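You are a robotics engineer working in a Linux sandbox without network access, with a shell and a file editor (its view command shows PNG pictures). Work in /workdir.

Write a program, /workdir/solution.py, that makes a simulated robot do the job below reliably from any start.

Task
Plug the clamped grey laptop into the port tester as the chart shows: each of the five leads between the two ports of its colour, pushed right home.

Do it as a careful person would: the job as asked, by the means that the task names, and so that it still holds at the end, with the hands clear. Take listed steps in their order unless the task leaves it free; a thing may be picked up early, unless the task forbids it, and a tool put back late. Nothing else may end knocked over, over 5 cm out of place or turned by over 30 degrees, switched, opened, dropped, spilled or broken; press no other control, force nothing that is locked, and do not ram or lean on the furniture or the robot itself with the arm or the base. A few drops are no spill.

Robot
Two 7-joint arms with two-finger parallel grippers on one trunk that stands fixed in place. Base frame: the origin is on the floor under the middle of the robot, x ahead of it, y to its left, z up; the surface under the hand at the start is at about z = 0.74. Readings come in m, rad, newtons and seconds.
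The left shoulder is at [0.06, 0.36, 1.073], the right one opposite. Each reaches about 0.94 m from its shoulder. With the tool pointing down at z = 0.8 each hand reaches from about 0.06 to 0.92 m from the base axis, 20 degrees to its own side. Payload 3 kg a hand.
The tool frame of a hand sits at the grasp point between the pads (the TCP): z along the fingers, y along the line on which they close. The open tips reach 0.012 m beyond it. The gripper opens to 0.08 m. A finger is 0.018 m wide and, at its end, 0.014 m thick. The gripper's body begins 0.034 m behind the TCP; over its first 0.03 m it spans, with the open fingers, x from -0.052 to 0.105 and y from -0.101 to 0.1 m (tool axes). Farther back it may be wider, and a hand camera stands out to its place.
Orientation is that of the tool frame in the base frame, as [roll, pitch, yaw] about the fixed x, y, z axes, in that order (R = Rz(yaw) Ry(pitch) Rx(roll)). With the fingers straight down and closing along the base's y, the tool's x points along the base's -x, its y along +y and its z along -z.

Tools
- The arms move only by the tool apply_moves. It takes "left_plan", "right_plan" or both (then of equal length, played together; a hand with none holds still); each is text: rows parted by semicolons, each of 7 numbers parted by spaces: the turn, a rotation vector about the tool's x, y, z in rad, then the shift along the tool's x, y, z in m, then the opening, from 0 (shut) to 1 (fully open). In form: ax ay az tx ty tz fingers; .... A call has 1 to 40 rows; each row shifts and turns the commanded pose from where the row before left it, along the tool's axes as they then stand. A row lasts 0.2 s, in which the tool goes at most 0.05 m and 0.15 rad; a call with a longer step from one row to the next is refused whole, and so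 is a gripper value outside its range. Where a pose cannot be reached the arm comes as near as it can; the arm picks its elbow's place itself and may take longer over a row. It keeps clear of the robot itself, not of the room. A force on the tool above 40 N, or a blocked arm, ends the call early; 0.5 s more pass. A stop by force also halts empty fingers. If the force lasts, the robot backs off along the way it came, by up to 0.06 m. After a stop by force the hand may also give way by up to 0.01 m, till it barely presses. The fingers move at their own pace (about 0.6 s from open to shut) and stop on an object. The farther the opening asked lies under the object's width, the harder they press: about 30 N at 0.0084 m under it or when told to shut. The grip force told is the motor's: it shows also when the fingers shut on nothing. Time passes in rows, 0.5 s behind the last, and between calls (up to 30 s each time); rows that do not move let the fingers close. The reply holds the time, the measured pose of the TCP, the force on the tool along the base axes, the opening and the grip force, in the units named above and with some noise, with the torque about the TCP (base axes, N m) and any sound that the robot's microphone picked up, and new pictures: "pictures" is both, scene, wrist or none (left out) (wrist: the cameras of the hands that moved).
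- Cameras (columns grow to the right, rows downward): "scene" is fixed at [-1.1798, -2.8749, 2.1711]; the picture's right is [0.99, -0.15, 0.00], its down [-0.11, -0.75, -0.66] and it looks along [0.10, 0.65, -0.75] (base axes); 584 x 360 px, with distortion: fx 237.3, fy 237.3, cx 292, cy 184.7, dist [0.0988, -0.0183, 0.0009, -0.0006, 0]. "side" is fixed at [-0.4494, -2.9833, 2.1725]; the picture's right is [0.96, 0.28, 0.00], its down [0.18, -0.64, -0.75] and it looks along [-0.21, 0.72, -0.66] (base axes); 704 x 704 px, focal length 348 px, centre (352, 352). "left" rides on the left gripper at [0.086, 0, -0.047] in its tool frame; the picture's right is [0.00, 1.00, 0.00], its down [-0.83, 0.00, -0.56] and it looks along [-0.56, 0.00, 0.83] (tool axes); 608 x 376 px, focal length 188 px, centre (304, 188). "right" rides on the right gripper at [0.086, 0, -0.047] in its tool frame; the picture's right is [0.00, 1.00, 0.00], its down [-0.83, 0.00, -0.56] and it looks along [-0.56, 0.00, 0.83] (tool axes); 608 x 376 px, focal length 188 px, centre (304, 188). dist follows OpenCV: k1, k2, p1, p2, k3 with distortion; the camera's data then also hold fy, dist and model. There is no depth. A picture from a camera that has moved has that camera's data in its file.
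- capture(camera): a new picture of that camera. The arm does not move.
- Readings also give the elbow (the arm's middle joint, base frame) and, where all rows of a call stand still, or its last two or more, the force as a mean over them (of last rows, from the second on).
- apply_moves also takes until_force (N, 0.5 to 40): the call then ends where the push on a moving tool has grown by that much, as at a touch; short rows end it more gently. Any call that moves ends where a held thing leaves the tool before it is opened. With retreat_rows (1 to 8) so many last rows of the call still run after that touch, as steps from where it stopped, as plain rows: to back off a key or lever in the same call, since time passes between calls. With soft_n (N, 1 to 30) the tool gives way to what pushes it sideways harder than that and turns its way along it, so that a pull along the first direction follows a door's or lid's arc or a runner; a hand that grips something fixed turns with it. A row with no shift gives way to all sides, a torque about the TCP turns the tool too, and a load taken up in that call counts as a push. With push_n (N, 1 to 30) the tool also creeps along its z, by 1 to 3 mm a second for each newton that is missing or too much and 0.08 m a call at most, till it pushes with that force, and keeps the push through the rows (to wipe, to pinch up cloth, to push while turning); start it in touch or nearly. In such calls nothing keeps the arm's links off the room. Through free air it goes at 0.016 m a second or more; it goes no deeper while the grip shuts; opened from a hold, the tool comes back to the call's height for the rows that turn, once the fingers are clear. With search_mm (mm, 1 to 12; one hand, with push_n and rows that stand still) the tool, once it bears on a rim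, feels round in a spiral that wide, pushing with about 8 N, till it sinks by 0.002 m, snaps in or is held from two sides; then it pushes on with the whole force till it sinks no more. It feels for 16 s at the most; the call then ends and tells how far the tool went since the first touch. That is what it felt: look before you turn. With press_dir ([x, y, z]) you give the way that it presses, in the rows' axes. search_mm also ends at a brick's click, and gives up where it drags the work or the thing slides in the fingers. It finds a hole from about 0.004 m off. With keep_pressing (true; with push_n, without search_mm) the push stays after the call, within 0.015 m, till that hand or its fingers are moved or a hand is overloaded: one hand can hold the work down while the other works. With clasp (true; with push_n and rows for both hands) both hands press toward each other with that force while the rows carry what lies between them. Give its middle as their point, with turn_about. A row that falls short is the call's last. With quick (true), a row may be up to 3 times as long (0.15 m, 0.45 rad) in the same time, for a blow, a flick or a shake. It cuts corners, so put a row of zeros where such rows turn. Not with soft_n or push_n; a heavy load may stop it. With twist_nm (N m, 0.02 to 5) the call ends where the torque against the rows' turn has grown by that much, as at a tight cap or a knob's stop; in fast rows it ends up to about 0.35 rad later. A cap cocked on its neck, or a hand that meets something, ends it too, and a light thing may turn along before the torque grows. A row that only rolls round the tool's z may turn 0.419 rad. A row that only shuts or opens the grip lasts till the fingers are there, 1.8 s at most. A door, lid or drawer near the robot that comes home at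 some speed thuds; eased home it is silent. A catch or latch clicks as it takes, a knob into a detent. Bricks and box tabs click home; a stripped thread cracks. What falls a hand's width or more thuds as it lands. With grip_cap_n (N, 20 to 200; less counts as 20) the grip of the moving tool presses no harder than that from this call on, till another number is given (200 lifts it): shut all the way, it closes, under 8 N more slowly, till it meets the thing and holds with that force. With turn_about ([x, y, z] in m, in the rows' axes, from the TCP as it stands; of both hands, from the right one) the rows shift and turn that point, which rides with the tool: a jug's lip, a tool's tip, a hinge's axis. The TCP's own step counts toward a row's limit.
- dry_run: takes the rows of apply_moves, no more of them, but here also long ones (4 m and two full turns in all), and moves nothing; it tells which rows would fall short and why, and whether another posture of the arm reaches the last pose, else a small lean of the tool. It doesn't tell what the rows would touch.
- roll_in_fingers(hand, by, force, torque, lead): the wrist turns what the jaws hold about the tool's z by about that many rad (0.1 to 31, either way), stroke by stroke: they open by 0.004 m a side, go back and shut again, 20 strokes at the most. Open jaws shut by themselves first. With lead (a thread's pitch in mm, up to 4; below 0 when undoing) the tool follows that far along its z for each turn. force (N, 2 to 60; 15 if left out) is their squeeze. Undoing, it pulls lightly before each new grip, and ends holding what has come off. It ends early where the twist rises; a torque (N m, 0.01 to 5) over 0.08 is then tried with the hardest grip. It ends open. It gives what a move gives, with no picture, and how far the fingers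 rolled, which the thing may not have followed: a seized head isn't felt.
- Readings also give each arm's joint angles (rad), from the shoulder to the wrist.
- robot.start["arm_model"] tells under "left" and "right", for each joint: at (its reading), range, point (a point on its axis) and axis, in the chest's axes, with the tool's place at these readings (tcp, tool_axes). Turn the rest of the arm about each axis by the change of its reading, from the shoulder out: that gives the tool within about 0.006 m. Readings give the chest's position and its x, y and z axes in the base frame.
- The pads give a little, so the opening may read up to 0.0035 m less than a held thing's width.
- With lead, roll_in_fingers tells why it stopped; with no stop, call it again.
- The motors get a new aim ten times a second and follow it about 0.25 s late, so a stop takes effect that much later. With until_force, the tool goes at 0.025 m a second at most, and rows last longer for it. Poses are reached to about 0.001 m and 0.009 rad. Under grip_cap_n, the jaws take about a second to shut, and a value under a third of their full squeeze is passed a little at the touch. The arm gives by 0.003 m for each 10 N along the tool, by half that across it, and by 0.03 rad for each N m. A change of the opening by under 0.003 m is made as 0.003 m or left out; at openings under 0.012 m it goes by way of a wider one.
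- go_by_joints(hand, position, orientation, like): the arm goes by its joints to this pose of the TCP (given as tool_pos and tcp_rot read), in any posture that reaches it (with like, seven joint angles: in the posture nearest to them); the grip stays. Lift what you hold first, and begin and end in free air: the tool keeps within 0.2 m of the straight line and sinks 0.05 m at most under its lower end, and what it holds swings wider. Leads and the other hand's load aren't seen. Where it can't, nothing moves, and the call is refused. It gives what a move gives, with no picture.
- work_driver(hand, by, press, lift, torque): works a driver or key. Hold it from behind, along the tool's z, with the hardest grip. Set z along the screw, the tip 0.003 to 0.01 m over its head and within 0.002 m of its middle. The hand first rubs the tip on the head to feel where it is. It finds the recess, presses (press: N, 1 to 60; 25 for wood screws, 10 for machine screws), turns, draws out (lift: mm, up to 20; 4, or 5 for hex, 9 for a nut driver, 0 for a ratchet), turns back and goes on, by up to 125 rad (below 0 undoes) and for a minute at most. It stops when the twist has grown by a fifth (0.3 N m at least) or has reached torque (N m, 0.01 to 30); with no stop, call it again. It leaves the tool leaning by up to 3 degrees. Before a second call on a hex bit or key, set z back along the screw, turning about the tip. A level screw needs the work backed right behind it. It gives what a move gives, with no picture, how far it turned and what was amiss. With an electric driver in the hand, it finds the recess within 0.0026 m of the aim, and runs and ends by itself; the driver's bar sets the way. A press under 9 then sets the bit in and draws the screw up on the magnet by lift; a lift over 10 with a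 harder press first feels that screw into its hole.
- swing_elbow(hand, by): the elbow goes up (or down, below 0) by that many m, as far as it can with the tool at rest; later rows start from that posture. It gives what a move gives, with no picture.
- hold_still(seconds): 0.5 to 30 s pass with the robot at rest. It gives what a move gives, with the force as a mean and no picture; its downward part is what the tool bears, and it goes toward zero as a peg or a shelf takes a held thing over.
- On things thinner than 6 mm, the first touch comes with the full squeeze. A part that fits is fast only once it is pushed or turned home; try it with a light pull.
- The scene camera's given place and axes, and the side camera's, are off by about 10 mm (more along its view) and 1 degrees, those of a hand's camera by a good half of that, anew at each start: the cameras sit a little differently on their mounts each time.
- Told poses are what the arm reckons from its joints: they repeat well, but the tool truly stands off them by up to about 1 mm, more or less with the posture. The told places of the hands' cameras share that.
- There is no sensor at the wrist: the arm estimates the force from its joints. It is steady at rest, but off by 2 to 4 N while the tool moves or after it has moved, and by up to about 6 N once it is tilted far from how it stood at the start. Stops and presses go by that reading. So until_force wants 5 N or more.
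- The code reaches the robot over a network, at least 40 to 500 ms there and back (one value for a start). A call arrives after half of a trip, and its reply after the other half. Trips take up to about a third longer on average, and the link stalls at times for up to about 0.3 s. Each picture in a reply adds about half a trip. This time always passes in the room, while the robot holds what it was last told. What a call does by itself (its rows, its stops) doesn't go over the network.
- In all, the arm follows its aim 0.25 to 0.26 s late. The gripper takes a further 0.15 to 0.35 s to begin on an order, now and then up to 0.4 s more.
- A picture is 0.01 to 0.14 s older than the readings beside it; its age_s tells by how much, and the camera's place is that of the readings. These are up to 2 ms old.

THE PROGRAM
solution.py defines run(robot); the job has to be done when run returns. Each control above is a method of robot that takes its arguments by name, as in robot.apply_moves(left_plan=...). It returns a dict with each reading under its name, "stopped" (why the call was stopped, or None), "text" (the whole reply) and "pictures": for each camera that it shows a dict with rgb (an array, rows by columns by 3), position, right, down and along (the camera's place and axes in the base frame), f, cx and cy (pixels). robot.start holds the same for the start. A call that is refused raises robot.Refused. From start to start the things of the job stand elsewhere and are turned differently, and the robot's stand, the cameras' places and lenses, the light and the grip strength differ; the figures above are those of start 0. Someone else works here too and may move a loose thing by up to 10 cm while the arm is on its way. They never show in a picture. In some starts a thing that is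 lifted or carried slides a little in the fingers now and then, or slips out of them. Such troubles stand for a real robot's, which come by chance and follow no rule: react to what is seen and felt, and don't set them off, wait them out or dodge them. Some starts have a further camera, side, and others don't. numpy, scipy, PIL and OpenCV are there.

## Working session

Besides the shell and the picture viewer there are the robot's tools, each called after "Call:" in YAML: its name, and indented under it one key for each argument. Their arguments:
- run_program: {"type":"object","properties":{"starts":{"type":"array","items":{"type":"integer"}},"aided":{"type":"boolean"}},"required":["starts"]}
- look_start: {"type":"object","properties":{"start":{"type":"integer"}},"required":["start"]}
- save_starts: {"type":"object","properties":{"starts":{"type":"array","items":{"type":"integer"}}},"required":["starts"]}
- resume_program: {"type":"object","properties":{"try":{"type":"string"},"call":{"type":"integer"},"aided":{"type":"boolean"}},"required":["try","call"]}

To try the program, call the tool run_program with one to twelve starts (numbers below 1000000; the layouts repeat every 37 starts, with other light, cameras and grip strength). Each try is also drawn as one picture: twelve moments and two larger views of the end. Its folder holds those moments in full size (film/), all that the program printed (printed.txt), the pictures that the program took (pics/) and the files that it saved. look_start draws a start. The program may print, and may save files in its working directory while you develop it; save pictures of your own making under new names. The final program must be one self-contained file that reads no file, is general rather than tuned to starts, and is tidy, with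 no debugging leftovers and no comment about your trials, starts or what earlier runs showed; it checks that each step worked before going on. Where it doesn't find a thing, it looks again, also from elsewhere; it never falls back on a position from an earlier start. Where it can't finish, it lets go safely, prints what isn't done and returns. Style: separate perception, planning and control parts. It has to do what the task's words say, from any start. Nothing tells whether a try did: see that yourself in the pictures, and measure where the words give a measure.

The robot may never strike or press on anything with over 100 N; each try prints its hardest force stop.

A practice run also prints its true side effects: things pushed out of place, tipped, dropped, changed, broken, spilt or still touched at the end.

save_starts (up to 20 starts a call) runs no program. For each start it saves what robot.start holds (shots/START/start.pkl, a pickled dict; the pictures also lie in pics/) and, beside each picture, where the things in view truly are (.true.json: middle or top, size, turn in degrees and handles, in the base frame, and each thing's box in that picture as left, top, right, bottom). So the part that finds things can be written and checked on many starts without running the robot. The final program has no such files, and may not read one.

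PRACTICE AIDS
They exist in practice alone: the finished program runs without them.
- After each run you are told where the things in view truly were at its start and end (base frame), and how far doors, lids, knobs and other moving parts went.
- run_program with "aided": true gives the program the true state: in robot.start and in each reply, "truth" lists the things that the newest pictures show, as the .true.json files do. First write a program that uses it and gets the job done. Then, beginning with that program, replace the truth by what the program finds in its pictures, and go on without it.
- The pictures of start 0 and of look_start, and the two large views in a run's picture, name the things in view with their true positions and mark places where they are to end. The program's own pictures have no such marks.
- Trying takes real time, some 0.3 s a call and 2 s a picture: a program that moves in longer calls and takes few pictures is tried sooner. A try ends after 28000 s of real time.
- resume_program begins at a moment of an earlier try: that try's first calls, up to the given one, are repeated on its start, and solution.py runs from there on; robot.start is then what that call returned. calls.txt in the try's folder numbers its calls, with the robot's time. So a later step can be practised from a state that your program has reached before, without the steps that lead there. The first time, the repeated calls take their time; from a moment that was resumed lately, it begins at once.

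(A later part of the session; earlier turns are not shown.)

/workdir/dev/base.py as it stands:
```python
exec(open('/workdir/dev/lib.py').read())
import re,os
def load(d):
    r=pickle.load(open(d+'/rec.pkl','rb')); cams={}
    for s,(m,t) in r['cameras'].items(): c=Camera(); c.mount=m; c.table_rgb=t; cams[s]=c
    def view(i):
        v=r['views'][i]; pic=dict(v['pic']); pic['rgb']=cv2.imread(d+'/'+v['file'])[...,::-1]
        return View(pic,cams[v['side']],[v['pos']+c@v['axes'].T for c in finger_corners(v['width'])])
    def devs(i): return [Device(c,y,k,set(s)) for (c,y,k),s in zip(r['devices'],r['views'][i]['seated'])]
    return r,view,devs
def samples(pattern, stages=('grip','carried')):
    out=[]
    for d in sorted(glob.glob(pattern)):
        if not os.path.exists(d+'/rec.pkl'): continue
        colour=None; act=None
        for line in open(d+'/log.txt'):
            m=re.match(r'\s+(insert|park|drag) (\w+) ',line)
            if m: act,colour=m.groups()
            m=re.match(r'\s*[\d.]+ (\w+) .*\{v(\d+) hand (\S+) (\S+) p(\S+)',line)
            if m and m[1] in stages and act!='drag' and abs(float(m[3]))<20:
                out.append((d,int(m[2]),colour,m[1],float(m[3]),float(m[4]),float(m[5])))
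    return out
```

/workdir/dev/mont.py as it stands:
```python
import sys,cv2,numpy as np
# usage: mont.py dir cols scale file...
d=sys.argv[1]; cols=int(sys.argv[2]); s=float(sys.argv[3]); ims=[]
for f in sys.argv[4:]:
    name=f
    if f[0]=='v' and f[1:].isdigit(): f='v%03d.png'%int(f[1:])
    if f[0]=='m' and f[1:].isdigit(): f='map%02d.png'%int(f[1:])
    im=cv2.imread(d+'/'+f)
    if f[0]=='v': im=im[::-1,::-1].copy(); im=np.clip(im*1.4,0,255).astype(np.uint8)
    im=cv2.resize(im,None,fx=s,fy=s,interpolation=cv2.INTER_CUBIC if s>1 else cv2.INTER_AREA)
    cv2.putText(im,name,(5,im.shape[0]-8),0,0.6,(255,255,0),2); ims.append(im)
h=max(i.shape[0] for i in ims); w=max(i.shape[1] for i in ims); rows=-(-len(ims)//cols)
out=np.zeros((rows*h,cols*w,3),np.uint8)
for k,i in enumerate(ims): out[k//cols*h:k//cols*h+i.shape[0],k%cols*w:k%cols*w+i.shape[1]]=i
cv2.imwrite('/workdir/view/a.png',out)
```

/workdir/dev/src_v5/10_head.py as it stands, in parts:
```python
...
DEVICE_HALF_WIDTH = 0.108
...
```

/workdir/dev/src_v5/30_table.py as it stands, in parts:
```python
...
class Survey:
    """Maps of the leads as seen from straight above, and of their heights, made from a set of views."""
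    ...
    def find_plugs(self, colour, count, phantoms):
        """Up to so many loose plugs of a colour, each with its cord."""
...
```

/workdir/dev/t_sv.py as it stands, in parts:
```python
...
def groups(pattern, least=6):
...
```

View /workdir/view/a.png

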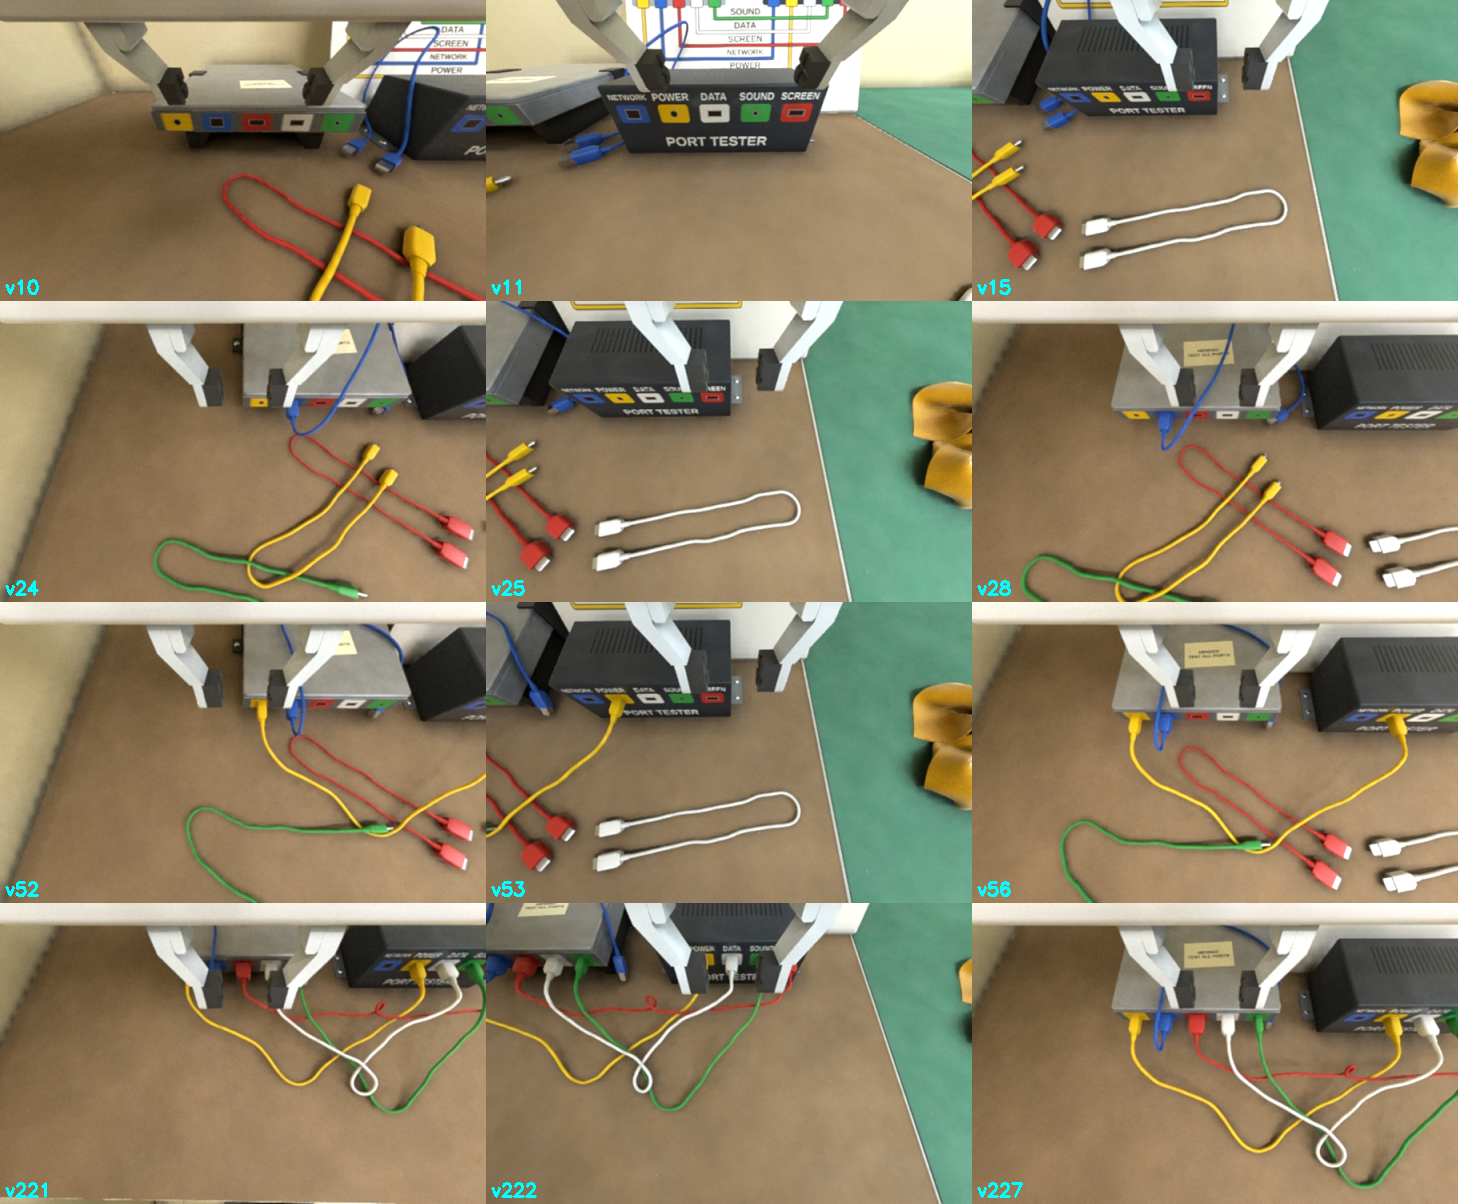

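```bash
cd /workdir; python3 dev/brief.py runs/032_start{1,10,13} | grep -v '^.. v[0-9]* n0' | cut -c1-230
```

```text
== runs/032_start1
 1 v18 n10 inse yel T l [-.117 -.003] h-59 y-59 t0 c0.0 q0.94 g10.9 sear! OK
 2 v28 n9 inse yel L l [-.084 .016] h-46 y-37 t15 c0.3 q0.96 g10.9(p-3) sear! OK
 3 v38 n8 drag red L l [-.154 .06] h-80 y-87 t0 c3.4 g2.7 OK
 4 v45 n8 drag blu T r [-.075 -.093] h55 y53 t0 c4.0 g2.5 OK
 5 v52 n8 inse blu T r [-.126 -.238] h64 y64 t0 c0.5 q0.99 g14.1 sear! OK
 6 v62 n7 drag blu L r [-.097 -.07] h26 y32 t0 c5.5 g2.5(p-3) OK
 8 v73 n7 inse blu L l [-.144 -.24] h-39 y-39 t0 c1.6 q0.00 FAIL
 9 v80 n7 park blu L l [-.145 -.239] h-35 y-35 t0 c2.1 q0.56 g16.6(p-45) OK
11 v92 n6 drag blu L l [-.132 -.205] h-35 y-24 t0 c5.9 g2.9(p-54) OK
12 v99 n7 inse blu L r [-.098 -.22] h-11 y-2 t0 c0.3 q0.93 g14.3 sear! OK
13 v109 n6 inse whi T r [-.151 -.031] h113 y113 t0 c0.1 q0.93 g16.0 sear! OK
14 v119 n5 drag whi L l [-.137 .083] h56 y61 t0 c5.5 g2.1(p-8) <SNAG 11 [4.8 4.1 -1.4]> laid2.1 FAIL
15 v126 n5 drag whi L r [-.158 .071] h52 y68 t0 c5.3 g2.5(p-5) <SNAG 9 [5.9 4.5 0.7]> laid2.5 FAIL
17 v137 n5 drag whi L r [-.158 .064] h39 y64 t0 c6.1 g2.3(p-8) OK
19 v148 n5 drag whi L r [-.176 .042] h37 y64 t0 c6.3 g2.3 OK
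20 v155 n5 inse whi L l [-.211 -.003] h53 y53 t0 c0.0 q0.95 g16.0 sear! OK
21 v165 n4 inse gre L l [-.254 .11] h-89 y-98 t0 c0.2 q0.98 g9.0 sear! OK
22 v175 n3 inse gre T l [-.294 .114] h-110 y-110 t15 c0.2 q0.93 g9.0(p1) sear! OK
23 v185 n2 drag red L l [-.156 .19] h-107 y-86 t0 c4.8 g2.5 OK
24 v192 n2 inse red L l [-.155 .245] h-90 y-90 t0 c0.2 q0.97 g20.2 sear! OK
25 v202 n1 drag red T l [-.18 .089] h-80 y-78 t0 c4.2 g2.5 OK
26 v209 n1 inse red T r [-.22 .113] h-37 y-37 t0 c0.1 q0.97 g19.9 sear! OK <gaps usual 0 y 0.1 (0.0) b -0.1 (-0.6) r 0.1 (-0.2) w -0.8 (-0.8) g 0.3 (-0.5)> <gaps usual -2.6 y -2.8 (-2.4) b -3.0 (-2.0) r -2.5 (-1.0) w -1.4 (-1.7) g
== runs/032_start10
 1 v18 n10 inse yel T r [-.077 .032] h-63 y-27 t15 c0.9 q0.94 g11.2 sear! OK
 2 v28 n9 inse yel L l [-.039 .046] h-34 y-7 t0 c1.1 q0.98 g11.2 sear! OK
 3 v38 n8 inse blu L l [-.085 -.13] h45 y27 t.3 c1.4 <hover not reached None> FAIL
 4 v44 n8 park blu L r [-.085 -.13] h45 y36 t.3 c2.6 q0.98 g14.0 OK
 5 v52 n8 inse blu L l [-.114 -.107] h45 y18 t15 c1.1 <hover not reached None> FAIL <STOP travel at 41 N>
 6 v58 n8 park blu L l [-.114 -.107] h45 y18 t15 c2.9 <hover not reached None> <shed left -1> FAIL
 7 v64 n8 inse blu L l [-.113 -.107] h45 y36 t0 c2.7 <hover not reached None> FAIL
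 8 v70 n8 drag blu T r [-.045 -.145] h63 y32 t.3 c3.6 g3.2 OK
 9 v77 n8 inse whi L r [-.177 -.044] h90 y90 t.3 c2.7 q0.92 g15.8 sear! OK
11 v91 n7 inse whi T r [-.038 .112] h17 y-1 t15 c1.7 q0.71 FAIL
13 v102 n7 park whi T l [-.038 .112] h17 y-1 t0 c3.3 q0.71 FAIL
15 v113 n7 inse whi T r [-.038 .112] h17 y-1 t15 c3.9 q0.71 FAIL
17 v124 n7 park whi T l [-.038 .112] h17 y-1 t0 c5.5 q0.72 FAIL
19 v135 n7 drag whi T l [-.038 .112] h17 y69 t0 c6.1 g2.9 <SNAG 4 [4.9 1.8 -4.6]> laid2.9 FAIL
21 v146 n7 inse whi T r [-.038 .108] h17 y-1 t.3 c6.1 q0.71 FAIL
23 v157 n7 park whi T l [-.038 .108] h17 y-172 t0 c6.3 q0.71 FAIL
25 v168 n7 drag whi T l [-.038 .108] h17 y56 t0 c6.8 g2.5 <SNAG 3 [4.9 2.3 -1.7]> laid2.5 FAIL
27 v179 n7 drag whi T l [-.036 .108] h17 y40 t0 c7.8 g2.5 <SNAG 4 [4.9 3.4 -1.6]> laid2.5 FAIL
29 v190 n7 drag red L l [-.152 .064] h-75 y-71 t0 c12.1 g2.5 OK
31 v201 n6 drag whi T l [-.074 -.109] h54 y-8 t.3 c6.6 g2.9 OK
33 v212 n6 drag whi T l [-.116 -.089] h57 y24 t0 c6.9 g2.9 OK
35 v223 n7 inse whi T r [-.129 .028] h92 y54 t0 c6.9 q0.68 g16.2 sear! <shed right 1> OK
37 v237 n6 drag blu L l [-.023 -.151] h-21 y-28 t0 c4.4 g2.5(p8) OK
38 v244 n6 inse red L l [-.174 .167] h-81 y-81 t0 c2.7 q0.97 g20.2 sear! OK
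39 v254 n5 inse red T r [-.192 .07] h-75 y-66 t0 c4.0 q0.97 g20.2 sear! OK
40 v264 n4 drag blu T l [-.08 -.148] h-46 y7 t0 c4.5 <hover not reached None> FAIL
42 v274 n4 inse blu L l [-.135 -.128] h15 y42 t0 c4.1 q0.83 g14.4 sear! OK
44 v288 n3 inse gre L l [-.25 -.057] h-108 y-108 t0 c12.6 q0.98 g9.0 sear! OK
45 v298 n2 park gre T l [-.314 -.029] h-132 y-132 t0 c1.8 q0.91 g9.0 OK
46 v306 n2 inse gre T r [-.281 -.06] h-103 y-67 t0 c0.7 q0.97 g9.0 sear! OK
48 v320 n1 inse blu T l [-.119 -.022] h-90 y-90 t15 c12.6 q0.80 g14.0(p-2) sear(p12 @-8,1,-4) TURN sear! OK <gaps usual -1.2 y -1.6 (-0.2) b -1.2 (-0.9) r -1.5 (-0.7) w -1.0 (-0.4) g -1.2 (-1.1)> <gaps usual -2 y -2.0 (-0.7) b -2.
== runs/032_start13
 1 v18 n10 inse yel T r [-.05 .064] h-63 y-18 t.3 c1.7 <hover not reached None> FAIL
 2 v24 n10 park yel T l [-.051 .063] h-63 y-18 t.3 c3.1 q0.98 g11.1 OK
 3 v32 n10 inse yel T r [-.086 -.024] h-22 y-22 t0 c0.3 q0.95 g11.1 sear! OK
 4 v42 n9 drag yel L l [-.01 .075] h8 y8 t.3 c3.2 g3.0(p-1) OK
 5 v49 n9 inse yel L l [-.056 .121] h22 y22 t.3 c0.6 q0.93 g11.1(p-2) sear! OK
 6 v59 n8 park blu L l [-.028 -.006] h118 y-71 t0 c3.4 q0.96 g14.4 <SNAG 13 [5.4 0.1 0.7]> laid14.4 FAIL
 7 v67 n8 park blu L l [-.053 -.013] h108 y-90 t15 c3.6 q0.90 g14.4 <SNAG 13 [8.2 -2.9 1.1]> laid14.1 FAIL
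 8 v75 n8 inse gre L l [-.113 .037] h-67 y-67 t15 c5.2 q0.97 g9.2 sear! OK
 9 v85 n7 inse gre T r [-.147 .022] h-59 y-14 t0 c4.6 q0.97 g9.2 <SNAG 22 [3.3 8.2 -2]> c9.2 laid9.2 FAIL
10 v94 n7 inse gre T r [-.098 .031] h40 y40 t0 c2.2 q0.99 g9.2 sear! OK
11 v104 n6 inse red L l [-.165 .091] h-72 y-72 t0 c0.0 q0.98 g20.4 sear! OK
12 v114 n5 inse red T r [-.228 .071] h-84 y-62 t0 c0.4 q0.98 g20.4 sear! OK
14 v128 n4 drag blu L l [-.052 -.015] h111 y-48 t.3 c5.2 g3.0 <SNAG 6 [8.7 -1 0.6]> laid3.0 <shed left -1> FAIL
16 v139 n4 inse blu T r [-.127 -.013] h112 y148 t0 c6.2 q0.95 g14.4 sear! OK
18 v153 n3 drag blu L l [-.044 -.182] h-23 y24 t15 c13.8 g3.0 <SNAG 6 [8.3 0.7 -2.9]> <HEARD pop> laid3.0 FAIL POP <gaps usual -1.1 y -1.1 (0.2) r -1.3 (-0.4) g -1.2 (-0.9)> <gaps usual -2.1 y -2.2 (0.1) r -1.8 (0.6) g -2.2 (0.4)>
19 v162 n4 inse blu L l [-.074 -.053] h16 y-2 t.3 c1.6 q0.90 g15.9(p-6) TURN sear! OK
21 v181 n3 inse whi T r [-.185 -.144] h120 y120 t0 c15.9 q0.94 g16.3 sear! OK
22 v191 n2 inse whi L r [-.217 -.163] h120 y120 t15 c0.1 q0.93 g15.9 sear! OK
24 v205 n1 park blu T l [-.016 -.026] h104 y-67 t15 c18.9 q0.40 FAIL
26 v216 n1 park blu T l [-.016 -.026] h104 y-67 t15 c21.5 q0.37 FAIL
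29 v234 n1 drag blu T l [-.095 .069] h16 y-15 t0 c4.1 g3.0(p-19) OK
30 v241 n1 inse blu T r [-.182 .123] h27 y18 t0 c1.7 q0.98 g13.3 TURN sear! OK <gaps usual -1.5 y -1.7 (0.2) b -1.5 (-0.6) r -1.1 (-0.4) w -1.9 (-1.1) g -1.4 (-0.9)> <gaps usual -1.9 y -1.9 (0.1) b -2.7 (-1.5) r -1.7 (0.6) w -1.2 
```

```bash
cd /workdir; python3 dev/brief.py -b runs/032_start{2,4,9,12,18,26} | sed 's/<gaps[^>]*>//g' | cut -c1-260; grep ELB runs/032_start*/log.txt | cut -c10-100
```

```text
== runs/032_start2
 7 v72 n7 inse red L l [-.034 -.234] h0 y18 t.3 c2.4 q0.72 FAIL
14 v133 n3 inse gre T l [-.29 .119] h-89 y-89 t.3 c0.6 q0.97 g8.9 sear(p15 @-14,-3,7) TURN sear! <shed left -1> OK
16 v158 n1 inse whi L l [-.241 -.118] h71 y63 t15 c0.2 q0.82 FAIL
18 v173 n1 inse whi L l [-.26 -.078] h71 y64 t0 c0.5 q0.87 g16.1 sear! OK  
== runs/032_start4
 6 v68 n5 park blu T l [-.042 -.048] h109 y-71 t.3 c5.3 q0.93 g13.9 OK ELBOW0.5401
 7 v76 n5 inse blu T r [-.204 .101] h111 y111 t0 c2.0 q0.96 g13.9(p-13) sear! <shed right 1> OK
 8 v86 n4 inse whi T l [-.188 -.007] h-175 y-166 t0 c0.3 q0.74 FAIL
10 v105 n3 inse whi L l [-.211 -.071] h-141 y-141 t15 c2.5 q0.86 g15.8 sear(p69 @5,-1,-12) FAIL
12 v119 n3 drag whi L l [-.178 -.399] h0 y-61 t.3 c9.6 g0.0 FAIL
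18 v163 n1 inse gre T l [-.287 .077] h-102 y-102 t0 c0.0 q0.96 g8.7 sear! OK  
== runs/032_start9
 5 v52 n8 inse yel T r [-.192 .212] h-74 y-56 t0 c2.0 <hover not reached None> <shed right 1> FAIL
11 v100 n6 inse blu L l [-.169 -.153] h50 y41 t0 c0.6 <hover not reached None> <shed left -1> FAIL
12 v106 n6 inse whi T r [-.319 -.259] h135 y135 t0 c0.8 q0.08 FAIL
18 v154 n3 inse blu L l [-.168 -.137] h10 y10 t0 c1.2 <hover not reached None> FAIL <STOP travel at 64 N>
19 v160 n3 park blu L l [-.168 -.137] h10 y10 t0 c1.3 <hover not reached None> <shed left -1> FAIL
23 v193 n1 inse gre T r [-.288 .109] h-91 y-55 t0 c0.8 q0.93 g9.1 sear(p7 @-8,1,-2) TURN sear! OK  
== runs/032_start12
 7 v66 n7 inse blu L l [-.139 -.189] h35 y62 t0 c3.1 q0.86 g14.3(p-1) sear! <shed left 1> <shed left -1> <shed left 1> <shed left -1> OK
13 v130 n3 inse red L l [-.21 -.076] h43 y43 t0 c0.0 q0.99 g20.1 sear(p-1 @-8,3,-0) TURN sear(p-3 @-10,5,5) TURN sear(p1 @-6,-4,-0) laid20.1 FAIL
14 v152 n3 inse red L l [-.175 -.105] h21 y21 t0 c0.5 q0.81 g20.7(p-1) sear(p-3 @-8,-3,6) TURN sear(p-2 @-2,-1,3) regr(p3 @-2,-0,1) firm(p5 @-0,-0,-0) <STOP shift left the> behi(p3 @-0,-0,1) <STOP push_from_behind left the> rock! OK
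16 v182 n1 inse gre T r [-.243 .013] h-68 y-59 t15 c2.4 q0.99 g9.0(p1) sear! OK  
== runs/032_start18
 6 v62 n7 inse red T r [-.193 .051] h-51 y-29 t15 c2.0 <STOP travel at 46 N> <hover not reached stop 3 (right passed its limit> FAIL
18 v158 n1 inse blu T l [-.127 -.224] h-72 y-54 t.3 c1.7 q0.94 g14.1(p-1) sear! <shed left 1> OK  
== runs/032_start26
13 v125 n3 inse yel T r [-.158 .165] h-46 y-46 t0 c0.0 <hover not reached None> <shed right 1> FAIL
15 v139 n3 inse yel T r [-.188 .136] h-50 y-50 t0 c0.2 <hover not reached None> FAIL
19 v180 n1 inse whi T r [-.185 -.113] h111 y89 t0 c4.7 q0.93 g16.0(p2) sear(p0 @-4,0,-1) TURN sear! OK  
start4/log.txt: 369.6 ELB 0.464 carry [0.43 0.17 0.8 ] -1.9
start4/log.txt: 377.5 ELB 0.466 let_go [0.43 0.17 0.8 ] -1.9
start4/log.txt: 385.8 ELB 0.54 rises_freely [0.42 0.17 0.98] -1.9
start7/log.txt: 441.4 ELB 0.455 carry [0.51 0.35 0.78] -1.5
start7/log.txt: 442.7 ELB 0.457 lay_down [0.51 0.35 0.77] -1.5
start7/log.txt: 445.2 ELB 0.46 lay_down [0.51 0.35 0.76] -1.5
```

```bash
cd /workdir; grep -n -A6 "def hover" dev/src_v4/70_job.py; grep -n -A8 "def travel" dev/src_v4/70_job.py; for s in 9 10 18; do grep -B4 -A1 "STOP travel" runs/032_start$s/log.txt | cut -c1-250; done; ls runs/032_start9 | grep -v '^v\|^map'; head -c 600 runs/032_start9/calls.txt
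```

```text
34:    def hover(self, side, pose, opening):
35-        """Bring one empty hand to a pose and the other out of its way."""
36-        self.arms.opening[side] = opening
37-        self.travel({side: pose, OTHER[side]: self.RESTING_POSES[OTHER[side]]})
38-        return self.arms.is_at(side, pose)
39-
40-    def let_go(self, side):
29:    def travel(self, goals):
30-        """Take the hands to their goals, high above everything."""
31-        height = self.middle[2] + self.TRAVEL_HEIGHT
32-        return self.arms.move_both({side: self.arms.route(side, goal, height) for side, goal in goals.items()})
33-
34-    def hover(self, side, pose, opening):
35-        """Bring one empty hand to a pose and the other out of its way."""
36-        self.arms.opening[side] = opening
37-        self.travel({side: pose, OTHER[side]: self.RESTING_POSES[OTHER[side]]})
 920.4 STEP 18 pic 154 b0.96 g0.98 g0.94 
     insert blue L left at [-0.168 -0.137] head 10 pitch 0 z 12 yaw 10 tilt 0 open 0.026 cost 0 1.25
 925.4 hover not reached None
 930.8 done False {} elbow 0.31
 932.4 STOP travel stopped in row 4 (right hand): the force on the tool passed its limit at 64 N (the readings are from after the stop) (hand on the other arm); the commanded pose
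 934.3 restored left [0.4 0.5 -0 1.8 0.1 1.1 0.3] True None
 210.0 STEP 5 pic 52 b0.92 b0.91 r0.94 r0.94 w0.84 w0.79 g0.95 g0.95 
     insert blue L left at [-0.114 -0.107] head 45 pitch 0 z 13 yaw 18 tilt 0.15 open 0.037 cost 0.54 1.13
 220.1 hover not reached None
 229.3 done False {} elbow 0.3449
 230.5 STOP travel stopped in row 3 (right hand): the force on the tool passed its limit at 41 N (the readings are from after the stop); the commanded pose is now the measured one
 232.3 restored left [0.4 0.5 -0 1.8 0.1 1.1 0.3] True None
 238.5 laid 0.0027 stop 9 (left changed by as much
 248.9 done True {} elbow 0.3661
 255.7 STEP 6 pic 62 b0.96 b0.96 r0.96 w0.89 w0.89 g0.95 g0.94 
     insert red T right at [-0.193 0.051] head -51 pitch 0 z 13 yaw -29 tilt 0.15 open 0.036 cost 1.97 1.97
 260.4 STOP travel stopped in row 3 (right hand): the force on the tool passed its limit at 46 N (the readings are from after the stop); the commanded pose is now the measured one
 260.4 hover not reached stop 3 (right passed its limit 
calls.txt
film
film.png
log.txt
pics
printed.txt
rec.pkl
solution.py
texts.txt
1 1.7 s apply_moves
2 2.1 s capture
3 2.7 s capture
4 5.4 s apply_moves
5 5.8 s capture
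6 6.5 s capture
7 9.0 s apply_moves
8 9.4 s capture
9 9.9 s capture
10 12.2 s apply_moves
11 12.6 s capture
12 13.2 s capture
13 15.6 s apply_moves
14 16.0 s capture
15 16.5 s capture
16 18.9 s apply_moves
17 19.3 s capture
18 19.9 s capture
19 23.2 s apply_moves
20 23.5 s capture
21 24.1 s capture
22 26.0 s apply_moves
23 26.4 s capture
24 26.9 s capture
25 29.4 s apply_moves
26 29.9 s capture
27 30.5 s capture
28 39.7 s apply_moves
29 42.4 s apply_moves
30 44.7 s apply_moves
31 46.4 s apply_moves
32 46.8 
```

```bash
cd /workdir; grep -A4 "STEP 11 \|STEP 35 " runs/032_start10/log.txt | cut -c1-200; grep -A3 "STEP 7 " runs/032_start2/log.txt | cut -c1-200;  grep -A3 "STEP 16 " runs/032_start2/log.txt | cut -c1-200; sed -n '/STEP 8 /,/STEP 14 /p' runs/032_start4/log.txt | cut -c1-200; python3 dev/mont.py runs/032_start10 3 0.8 m11 v87 v91; cp view/a.png /tmp/a1.png;  python3 dev/mont.py runs/032_start4 3 0.8 v86 v105 v106 v107 v108 m10; python3 -c "
import cv2,numpy as np
a=cv2.imread('/tmp/a1.png');b=cv2.imread('/workdir/view/a.png');w=max(a.shape[1],b.shape[1])
p=lambda x:cv2.copyMakeBorder(x,0,0,0,w-x.shape[1],0)
cv2.imwrite('/workdir/view/a.png',np.vstack([p(a),p(b)]))"
```

```text
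 433.3 STEP 11 pic 91 b0.96 b0.86 r0.94 r0.94 W0.66 g0.92 g0.89 
     insert white T right at [-0.038 0.112] head 17 pitch 0 z 58 yaw -1 tilt 0.15 open 0.039 cost 0.99 1.7
 447.2 close up 0.7058 [8.6 2.7 0]
 455.9 done False {} elbow 0.349
 459.6 restored left [0.4 0.5 -0 1.8 0.1 1.1 0.3] True None
--
1104.2 STEP 35 pic 223 b0.95 b0.87 r0.97 r0.95 w0.64 g0.94 g0.90 
     insert white T right at [-0.129 0.028] head 92 pitch 0 z 12 yaw 54 tilt 0 open 0.046 cost 3.37 6.89
1119.4 close up 0.6817 [1 -1 0]
1124.7 down [-0.1 -0.6 1.1] None 1.2
1126.2 grip 0.0162 [0 -0.6 1.3] pitch -5 {v224 hand 5 -9 p0 ext0}
 382.6 STEP 7 pic 72 b0.79 b0.75 R0.68 w0.93 w0.90 g0.95 g0.93 
     insert red L left at [-0.034 -0.234] head 0 pitch 0 z 60 yaw 18 tilt 0.3 open 0.04 cost 1.7 2.37
 394.8 close up 0.7189 [7.3 -0.6 0]
 403.0 done False {} elbow 0.367
 943.2 STEP 16 pic 158 w0.92 
     insert white L left at [-0.241 -0.118] head 71 pitch 10 z 13 yaw 63 tilt 0.15 open 0.031 cost 0.18 0.18
 949.2 close up 0.8238 [-3.2 -6.2 -1.2]
 959.2 done False {} elbow 0.359
 477.1 STEP 8 pic 86 w0.87 W0.84 g0.98 g0.96 
     insert white T left at [-0.188 -0.007] head -175 pitch 0 z 12 yaw -166 tilt 0 open 0.024 cost 0.12 0.29
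 490.6 close up 0.7421 [7.1 0.2 0]
 501.5 done False {} elbow 0.3441
 508.4 restored right [0.5 0.3 0.1 2.1 0.2 1 0.4] True None
 514.2 STEP 9 pic 93 w0.87 W0.85 g0.98 g0.95 
     insert white T right at [-0.188 -0.007] head -175 pitch 0 z 12 yaw 167 tilt 0 open 0.027 cost 0.6 2.01
 527.5 close up 0.712 [3 0.3 0]
 532.9 down [-0.5 -0.1 1.8] None 0.7
 534.5 grip 0.0161 [-0.5 -0 2.1] pitch 0 {v94 hand -1 -9 p-9 ext7}
 549.1 carried 0.0161 None {v95 hand -2 -8 p-9 port -38.0 1.1 3.4 ext8}
 566.8 search [-1 -0.5 -0.3] {v96 hand -2 -8 p-8 port -2.0 -0.9 2.4 ext6}
 571.9 regrip [-3.5 -0.2 -1.2] {v97 hand 2 -3 p-5 port -2.0 0.1 1.4 ext4}
 578.2 firm [2.4 -0.6 -3.6] SNAP {v98 hand 1 -2 p0 port 3.0 -0.9 -0.6 ext0}
 589.5 done True {} elbow 0.3672
 598.1 STEP 10 pic 105 w0.86 g0.98 g0.95 
     insert white L left at [-0.211 -0.071] head -141 pitch 9 z 13 yaw -141 tilt 0.15 open 0.028 cost 0.16 2.54
 609.6 close up 0.8614 [2.2 0.5 -0.3]
 615.2 down [-0.1 -0.2 0.6] None 1.7
 616.9 grip 0.0158 [-0.2 -0.1 0.8] pitch 0 {v106 hand -1 -10 p0 ext0}
 633.1 carried 0.0161 None {v107 hand 1 -16 p40 port -38.3 -1.1 -6.3 ext31}
 643.7 search [6.3 -0.9 -3.2] {v108 hand -0 -19 p69 port 4.7 -1.1 -12.3 ext36}
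 672.5 done False {} elbow 0.3609
 682.2 STEP 11 pic 115 w0.66 g0.98 g0.95 
     insert green L left at [-0.25 0.07] head -102 pitch 0 z 12 yaw -102 tilt 0 open 0.021 cost 0 11.82
 694.2 STEP 12 pic 119 w0.74 g0.98 g0.96 
     drag white L left at [-0.178 -0.399] head 0 pitch 0 z 14 yaw -61 tilt 0.3 open 0.075 cost 3.1 9.6
 714.9 down [0.8 -0.2 1.1] None -1.7
 717.0 grip 0 [0.8 -0.3 1.4] pitch 0 {v119 hand -109 36 p0 ext0}
 728.7 done False {} elbow 0.3571
 736.4 restored left [0.3 0.1 0 2.3 0.1 1 0.2] True None
 740.2 restored right [0.4 0.3 0.1 2.1 0.1 1 0.4] True None
 747.4 STEP 13 pic 126 w0.65 g0.98 g0.96 
     insert green L left at [-0.25 0.069] head -102 pitch 0 z 12 yaw -102 tilt 0 open 0.021 cost 0 11.83
 759.4 STEP 14 pic 130 w0.73 g0.98 g0.96 
```

View /workdir/view/a.png

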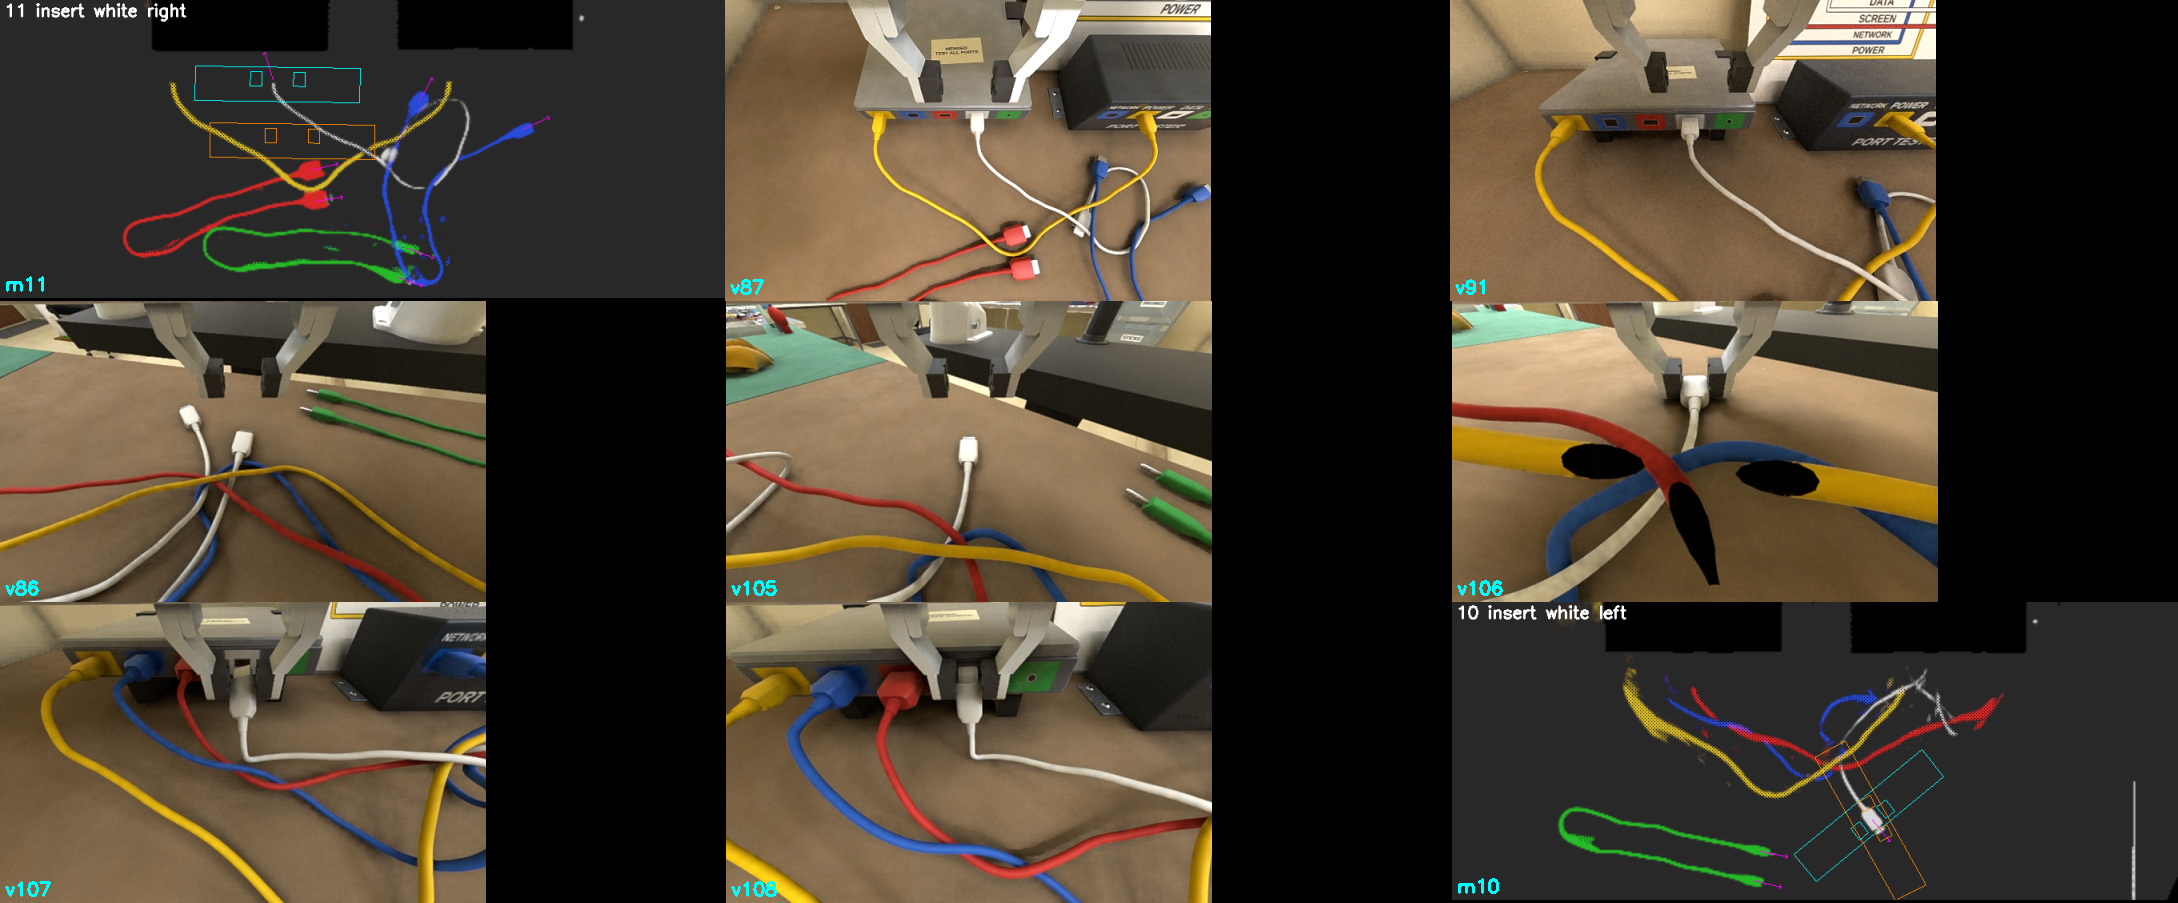

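```bash
cd /workdir; python3 dev/mont.py runs/032_start13 3 0.8 v10 v11 v15 v55 v56 v58 v65 v66 v74 v124 v139 v149 v150 v202 v229
```

```text
(no output)
```

View /workdir/view/a.png

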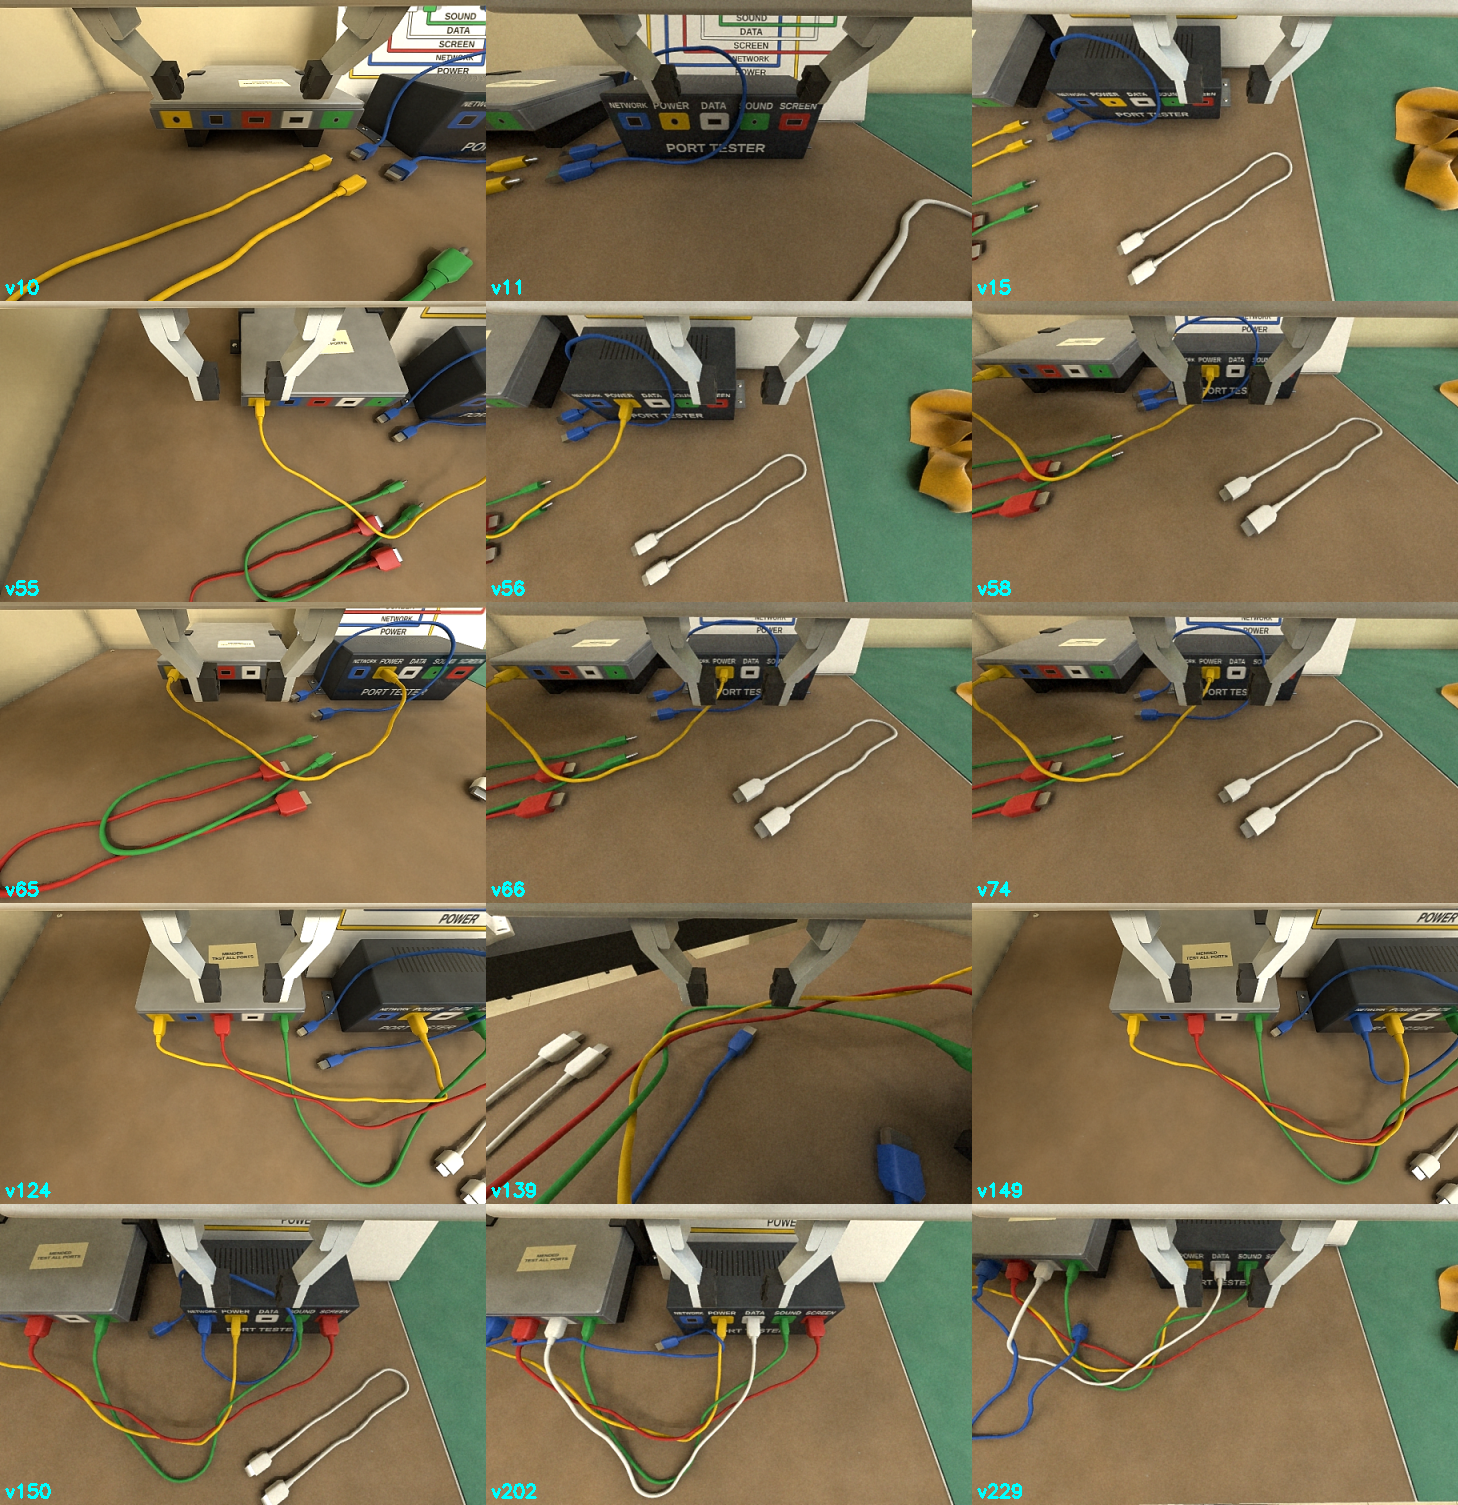

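```bash
cd /workdir; cat > dev/t_drape.py <<'EOF'
exec(open('/workdir/dev/t_sv.py').read().split("if __name__")[0])
seen=set(); part=int(sys.argv[1])
for d in sorted(glob.glob('runs/0[23]*_start*'),reverse=True):
    n=int(d.split('start')[1])%37
    if n in seen or n%2!=part or not os.path.exists(d+'/rec.pkl'): continue
    G=[g for _,g in groups(d,4)]
    if not G: continue
    r,view,devs=load(d); D=devs(G[0][0])
    if any(x.seated for x in D): continue
    seen.add(n); sv=Survey([view(i) for i in G[0][:6]],D); out=[]
    for c in ('yellow','blue'):
        for p in sv.find_plugs(c,2,[]):
            e=p.cord[-1]; room=min(max(-((e-x.centre)@x.axes)[0],abs(((e-x.centre)@x.axes)[1])-DEVICE_HALF_WIDTH) for x in D)
            if len(p.cord)<50: out.append('%s len %d end x%.3f z%.3f room %.3f'%(c[0],len(p.cord),e[0]-sv.face,e[2]-sv.level,room))
    print(n,len(G[0]),'; '.join(out),flush=True)
EOF
(OMP_NUM_THREADS=1 python3 dev/t_drape.py 0 > /tmp/d0 & OMP_NUM_THREADS=1 python3 dev/t_drape.py 1 > /tmp/d1; wait); sort -n /tmp/d0 /tmp/d1
```

```text
0 6 
1 6 
2 6 y len 14 end x-0.007 z0.003 room 0.006; y len 34 end x-0.006 z0.003 room 0.005; b len 1 end x-0.097 z0.004 room 0.098
4 6 b len 24 end x-0.164 z0.050 room 0.163
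7 6 
9 6 
10 6 
12 6 
13 6 b len 10 end x0.049 z0.003 room 0.006; b len 24 end x-0.016 z0.013 room 0.016
15 8 
18 6 y len 18 end x0.014 z0.032 room 0.033; y len 25 end x-0.028 z0.038 room 0.028
19 8 
21 8 
26 6 b len 23 end x-0.024 z0.021 room 0.025; b len 18 end x0.062 z0.002 room 0.009
32 6 b len 8 end x0.060 z0.003 room 0.020; b len 5 end x0.017 z0.004 room 0.007
```

```bash
cd /workdir; ls runs/032_start9/film | head -14; python3 -c "
import cv2,glob,numpy as np
f=sorted(glob.glob('runs/032_start9/film/*'));g=sorted(glob.glob('runs/032_start12/film/*'))
ims=[cv2.imread(x) for x in (f[3],f[-1],g[5],g[7])];print([i.shape for i in ims])
cv2.imwrite('view/a.png',np.hstack([cv2.resize(i,(int(i.shape[1]*380/i.shape[0]),380)) for i in ims[:3]]))"
```

```text
00_0s.png
01_40s.png
02_84s.png
03_130s.png
04_198s.png
05_298s.png
06_463s.png
07_650s.png
08_846s.png
09_992s.png
10_1162s.png
11_1303s.png
[(400, 640, 3), (400, 640, 3), (400, 640, 3), (400, 640, 3)]
```

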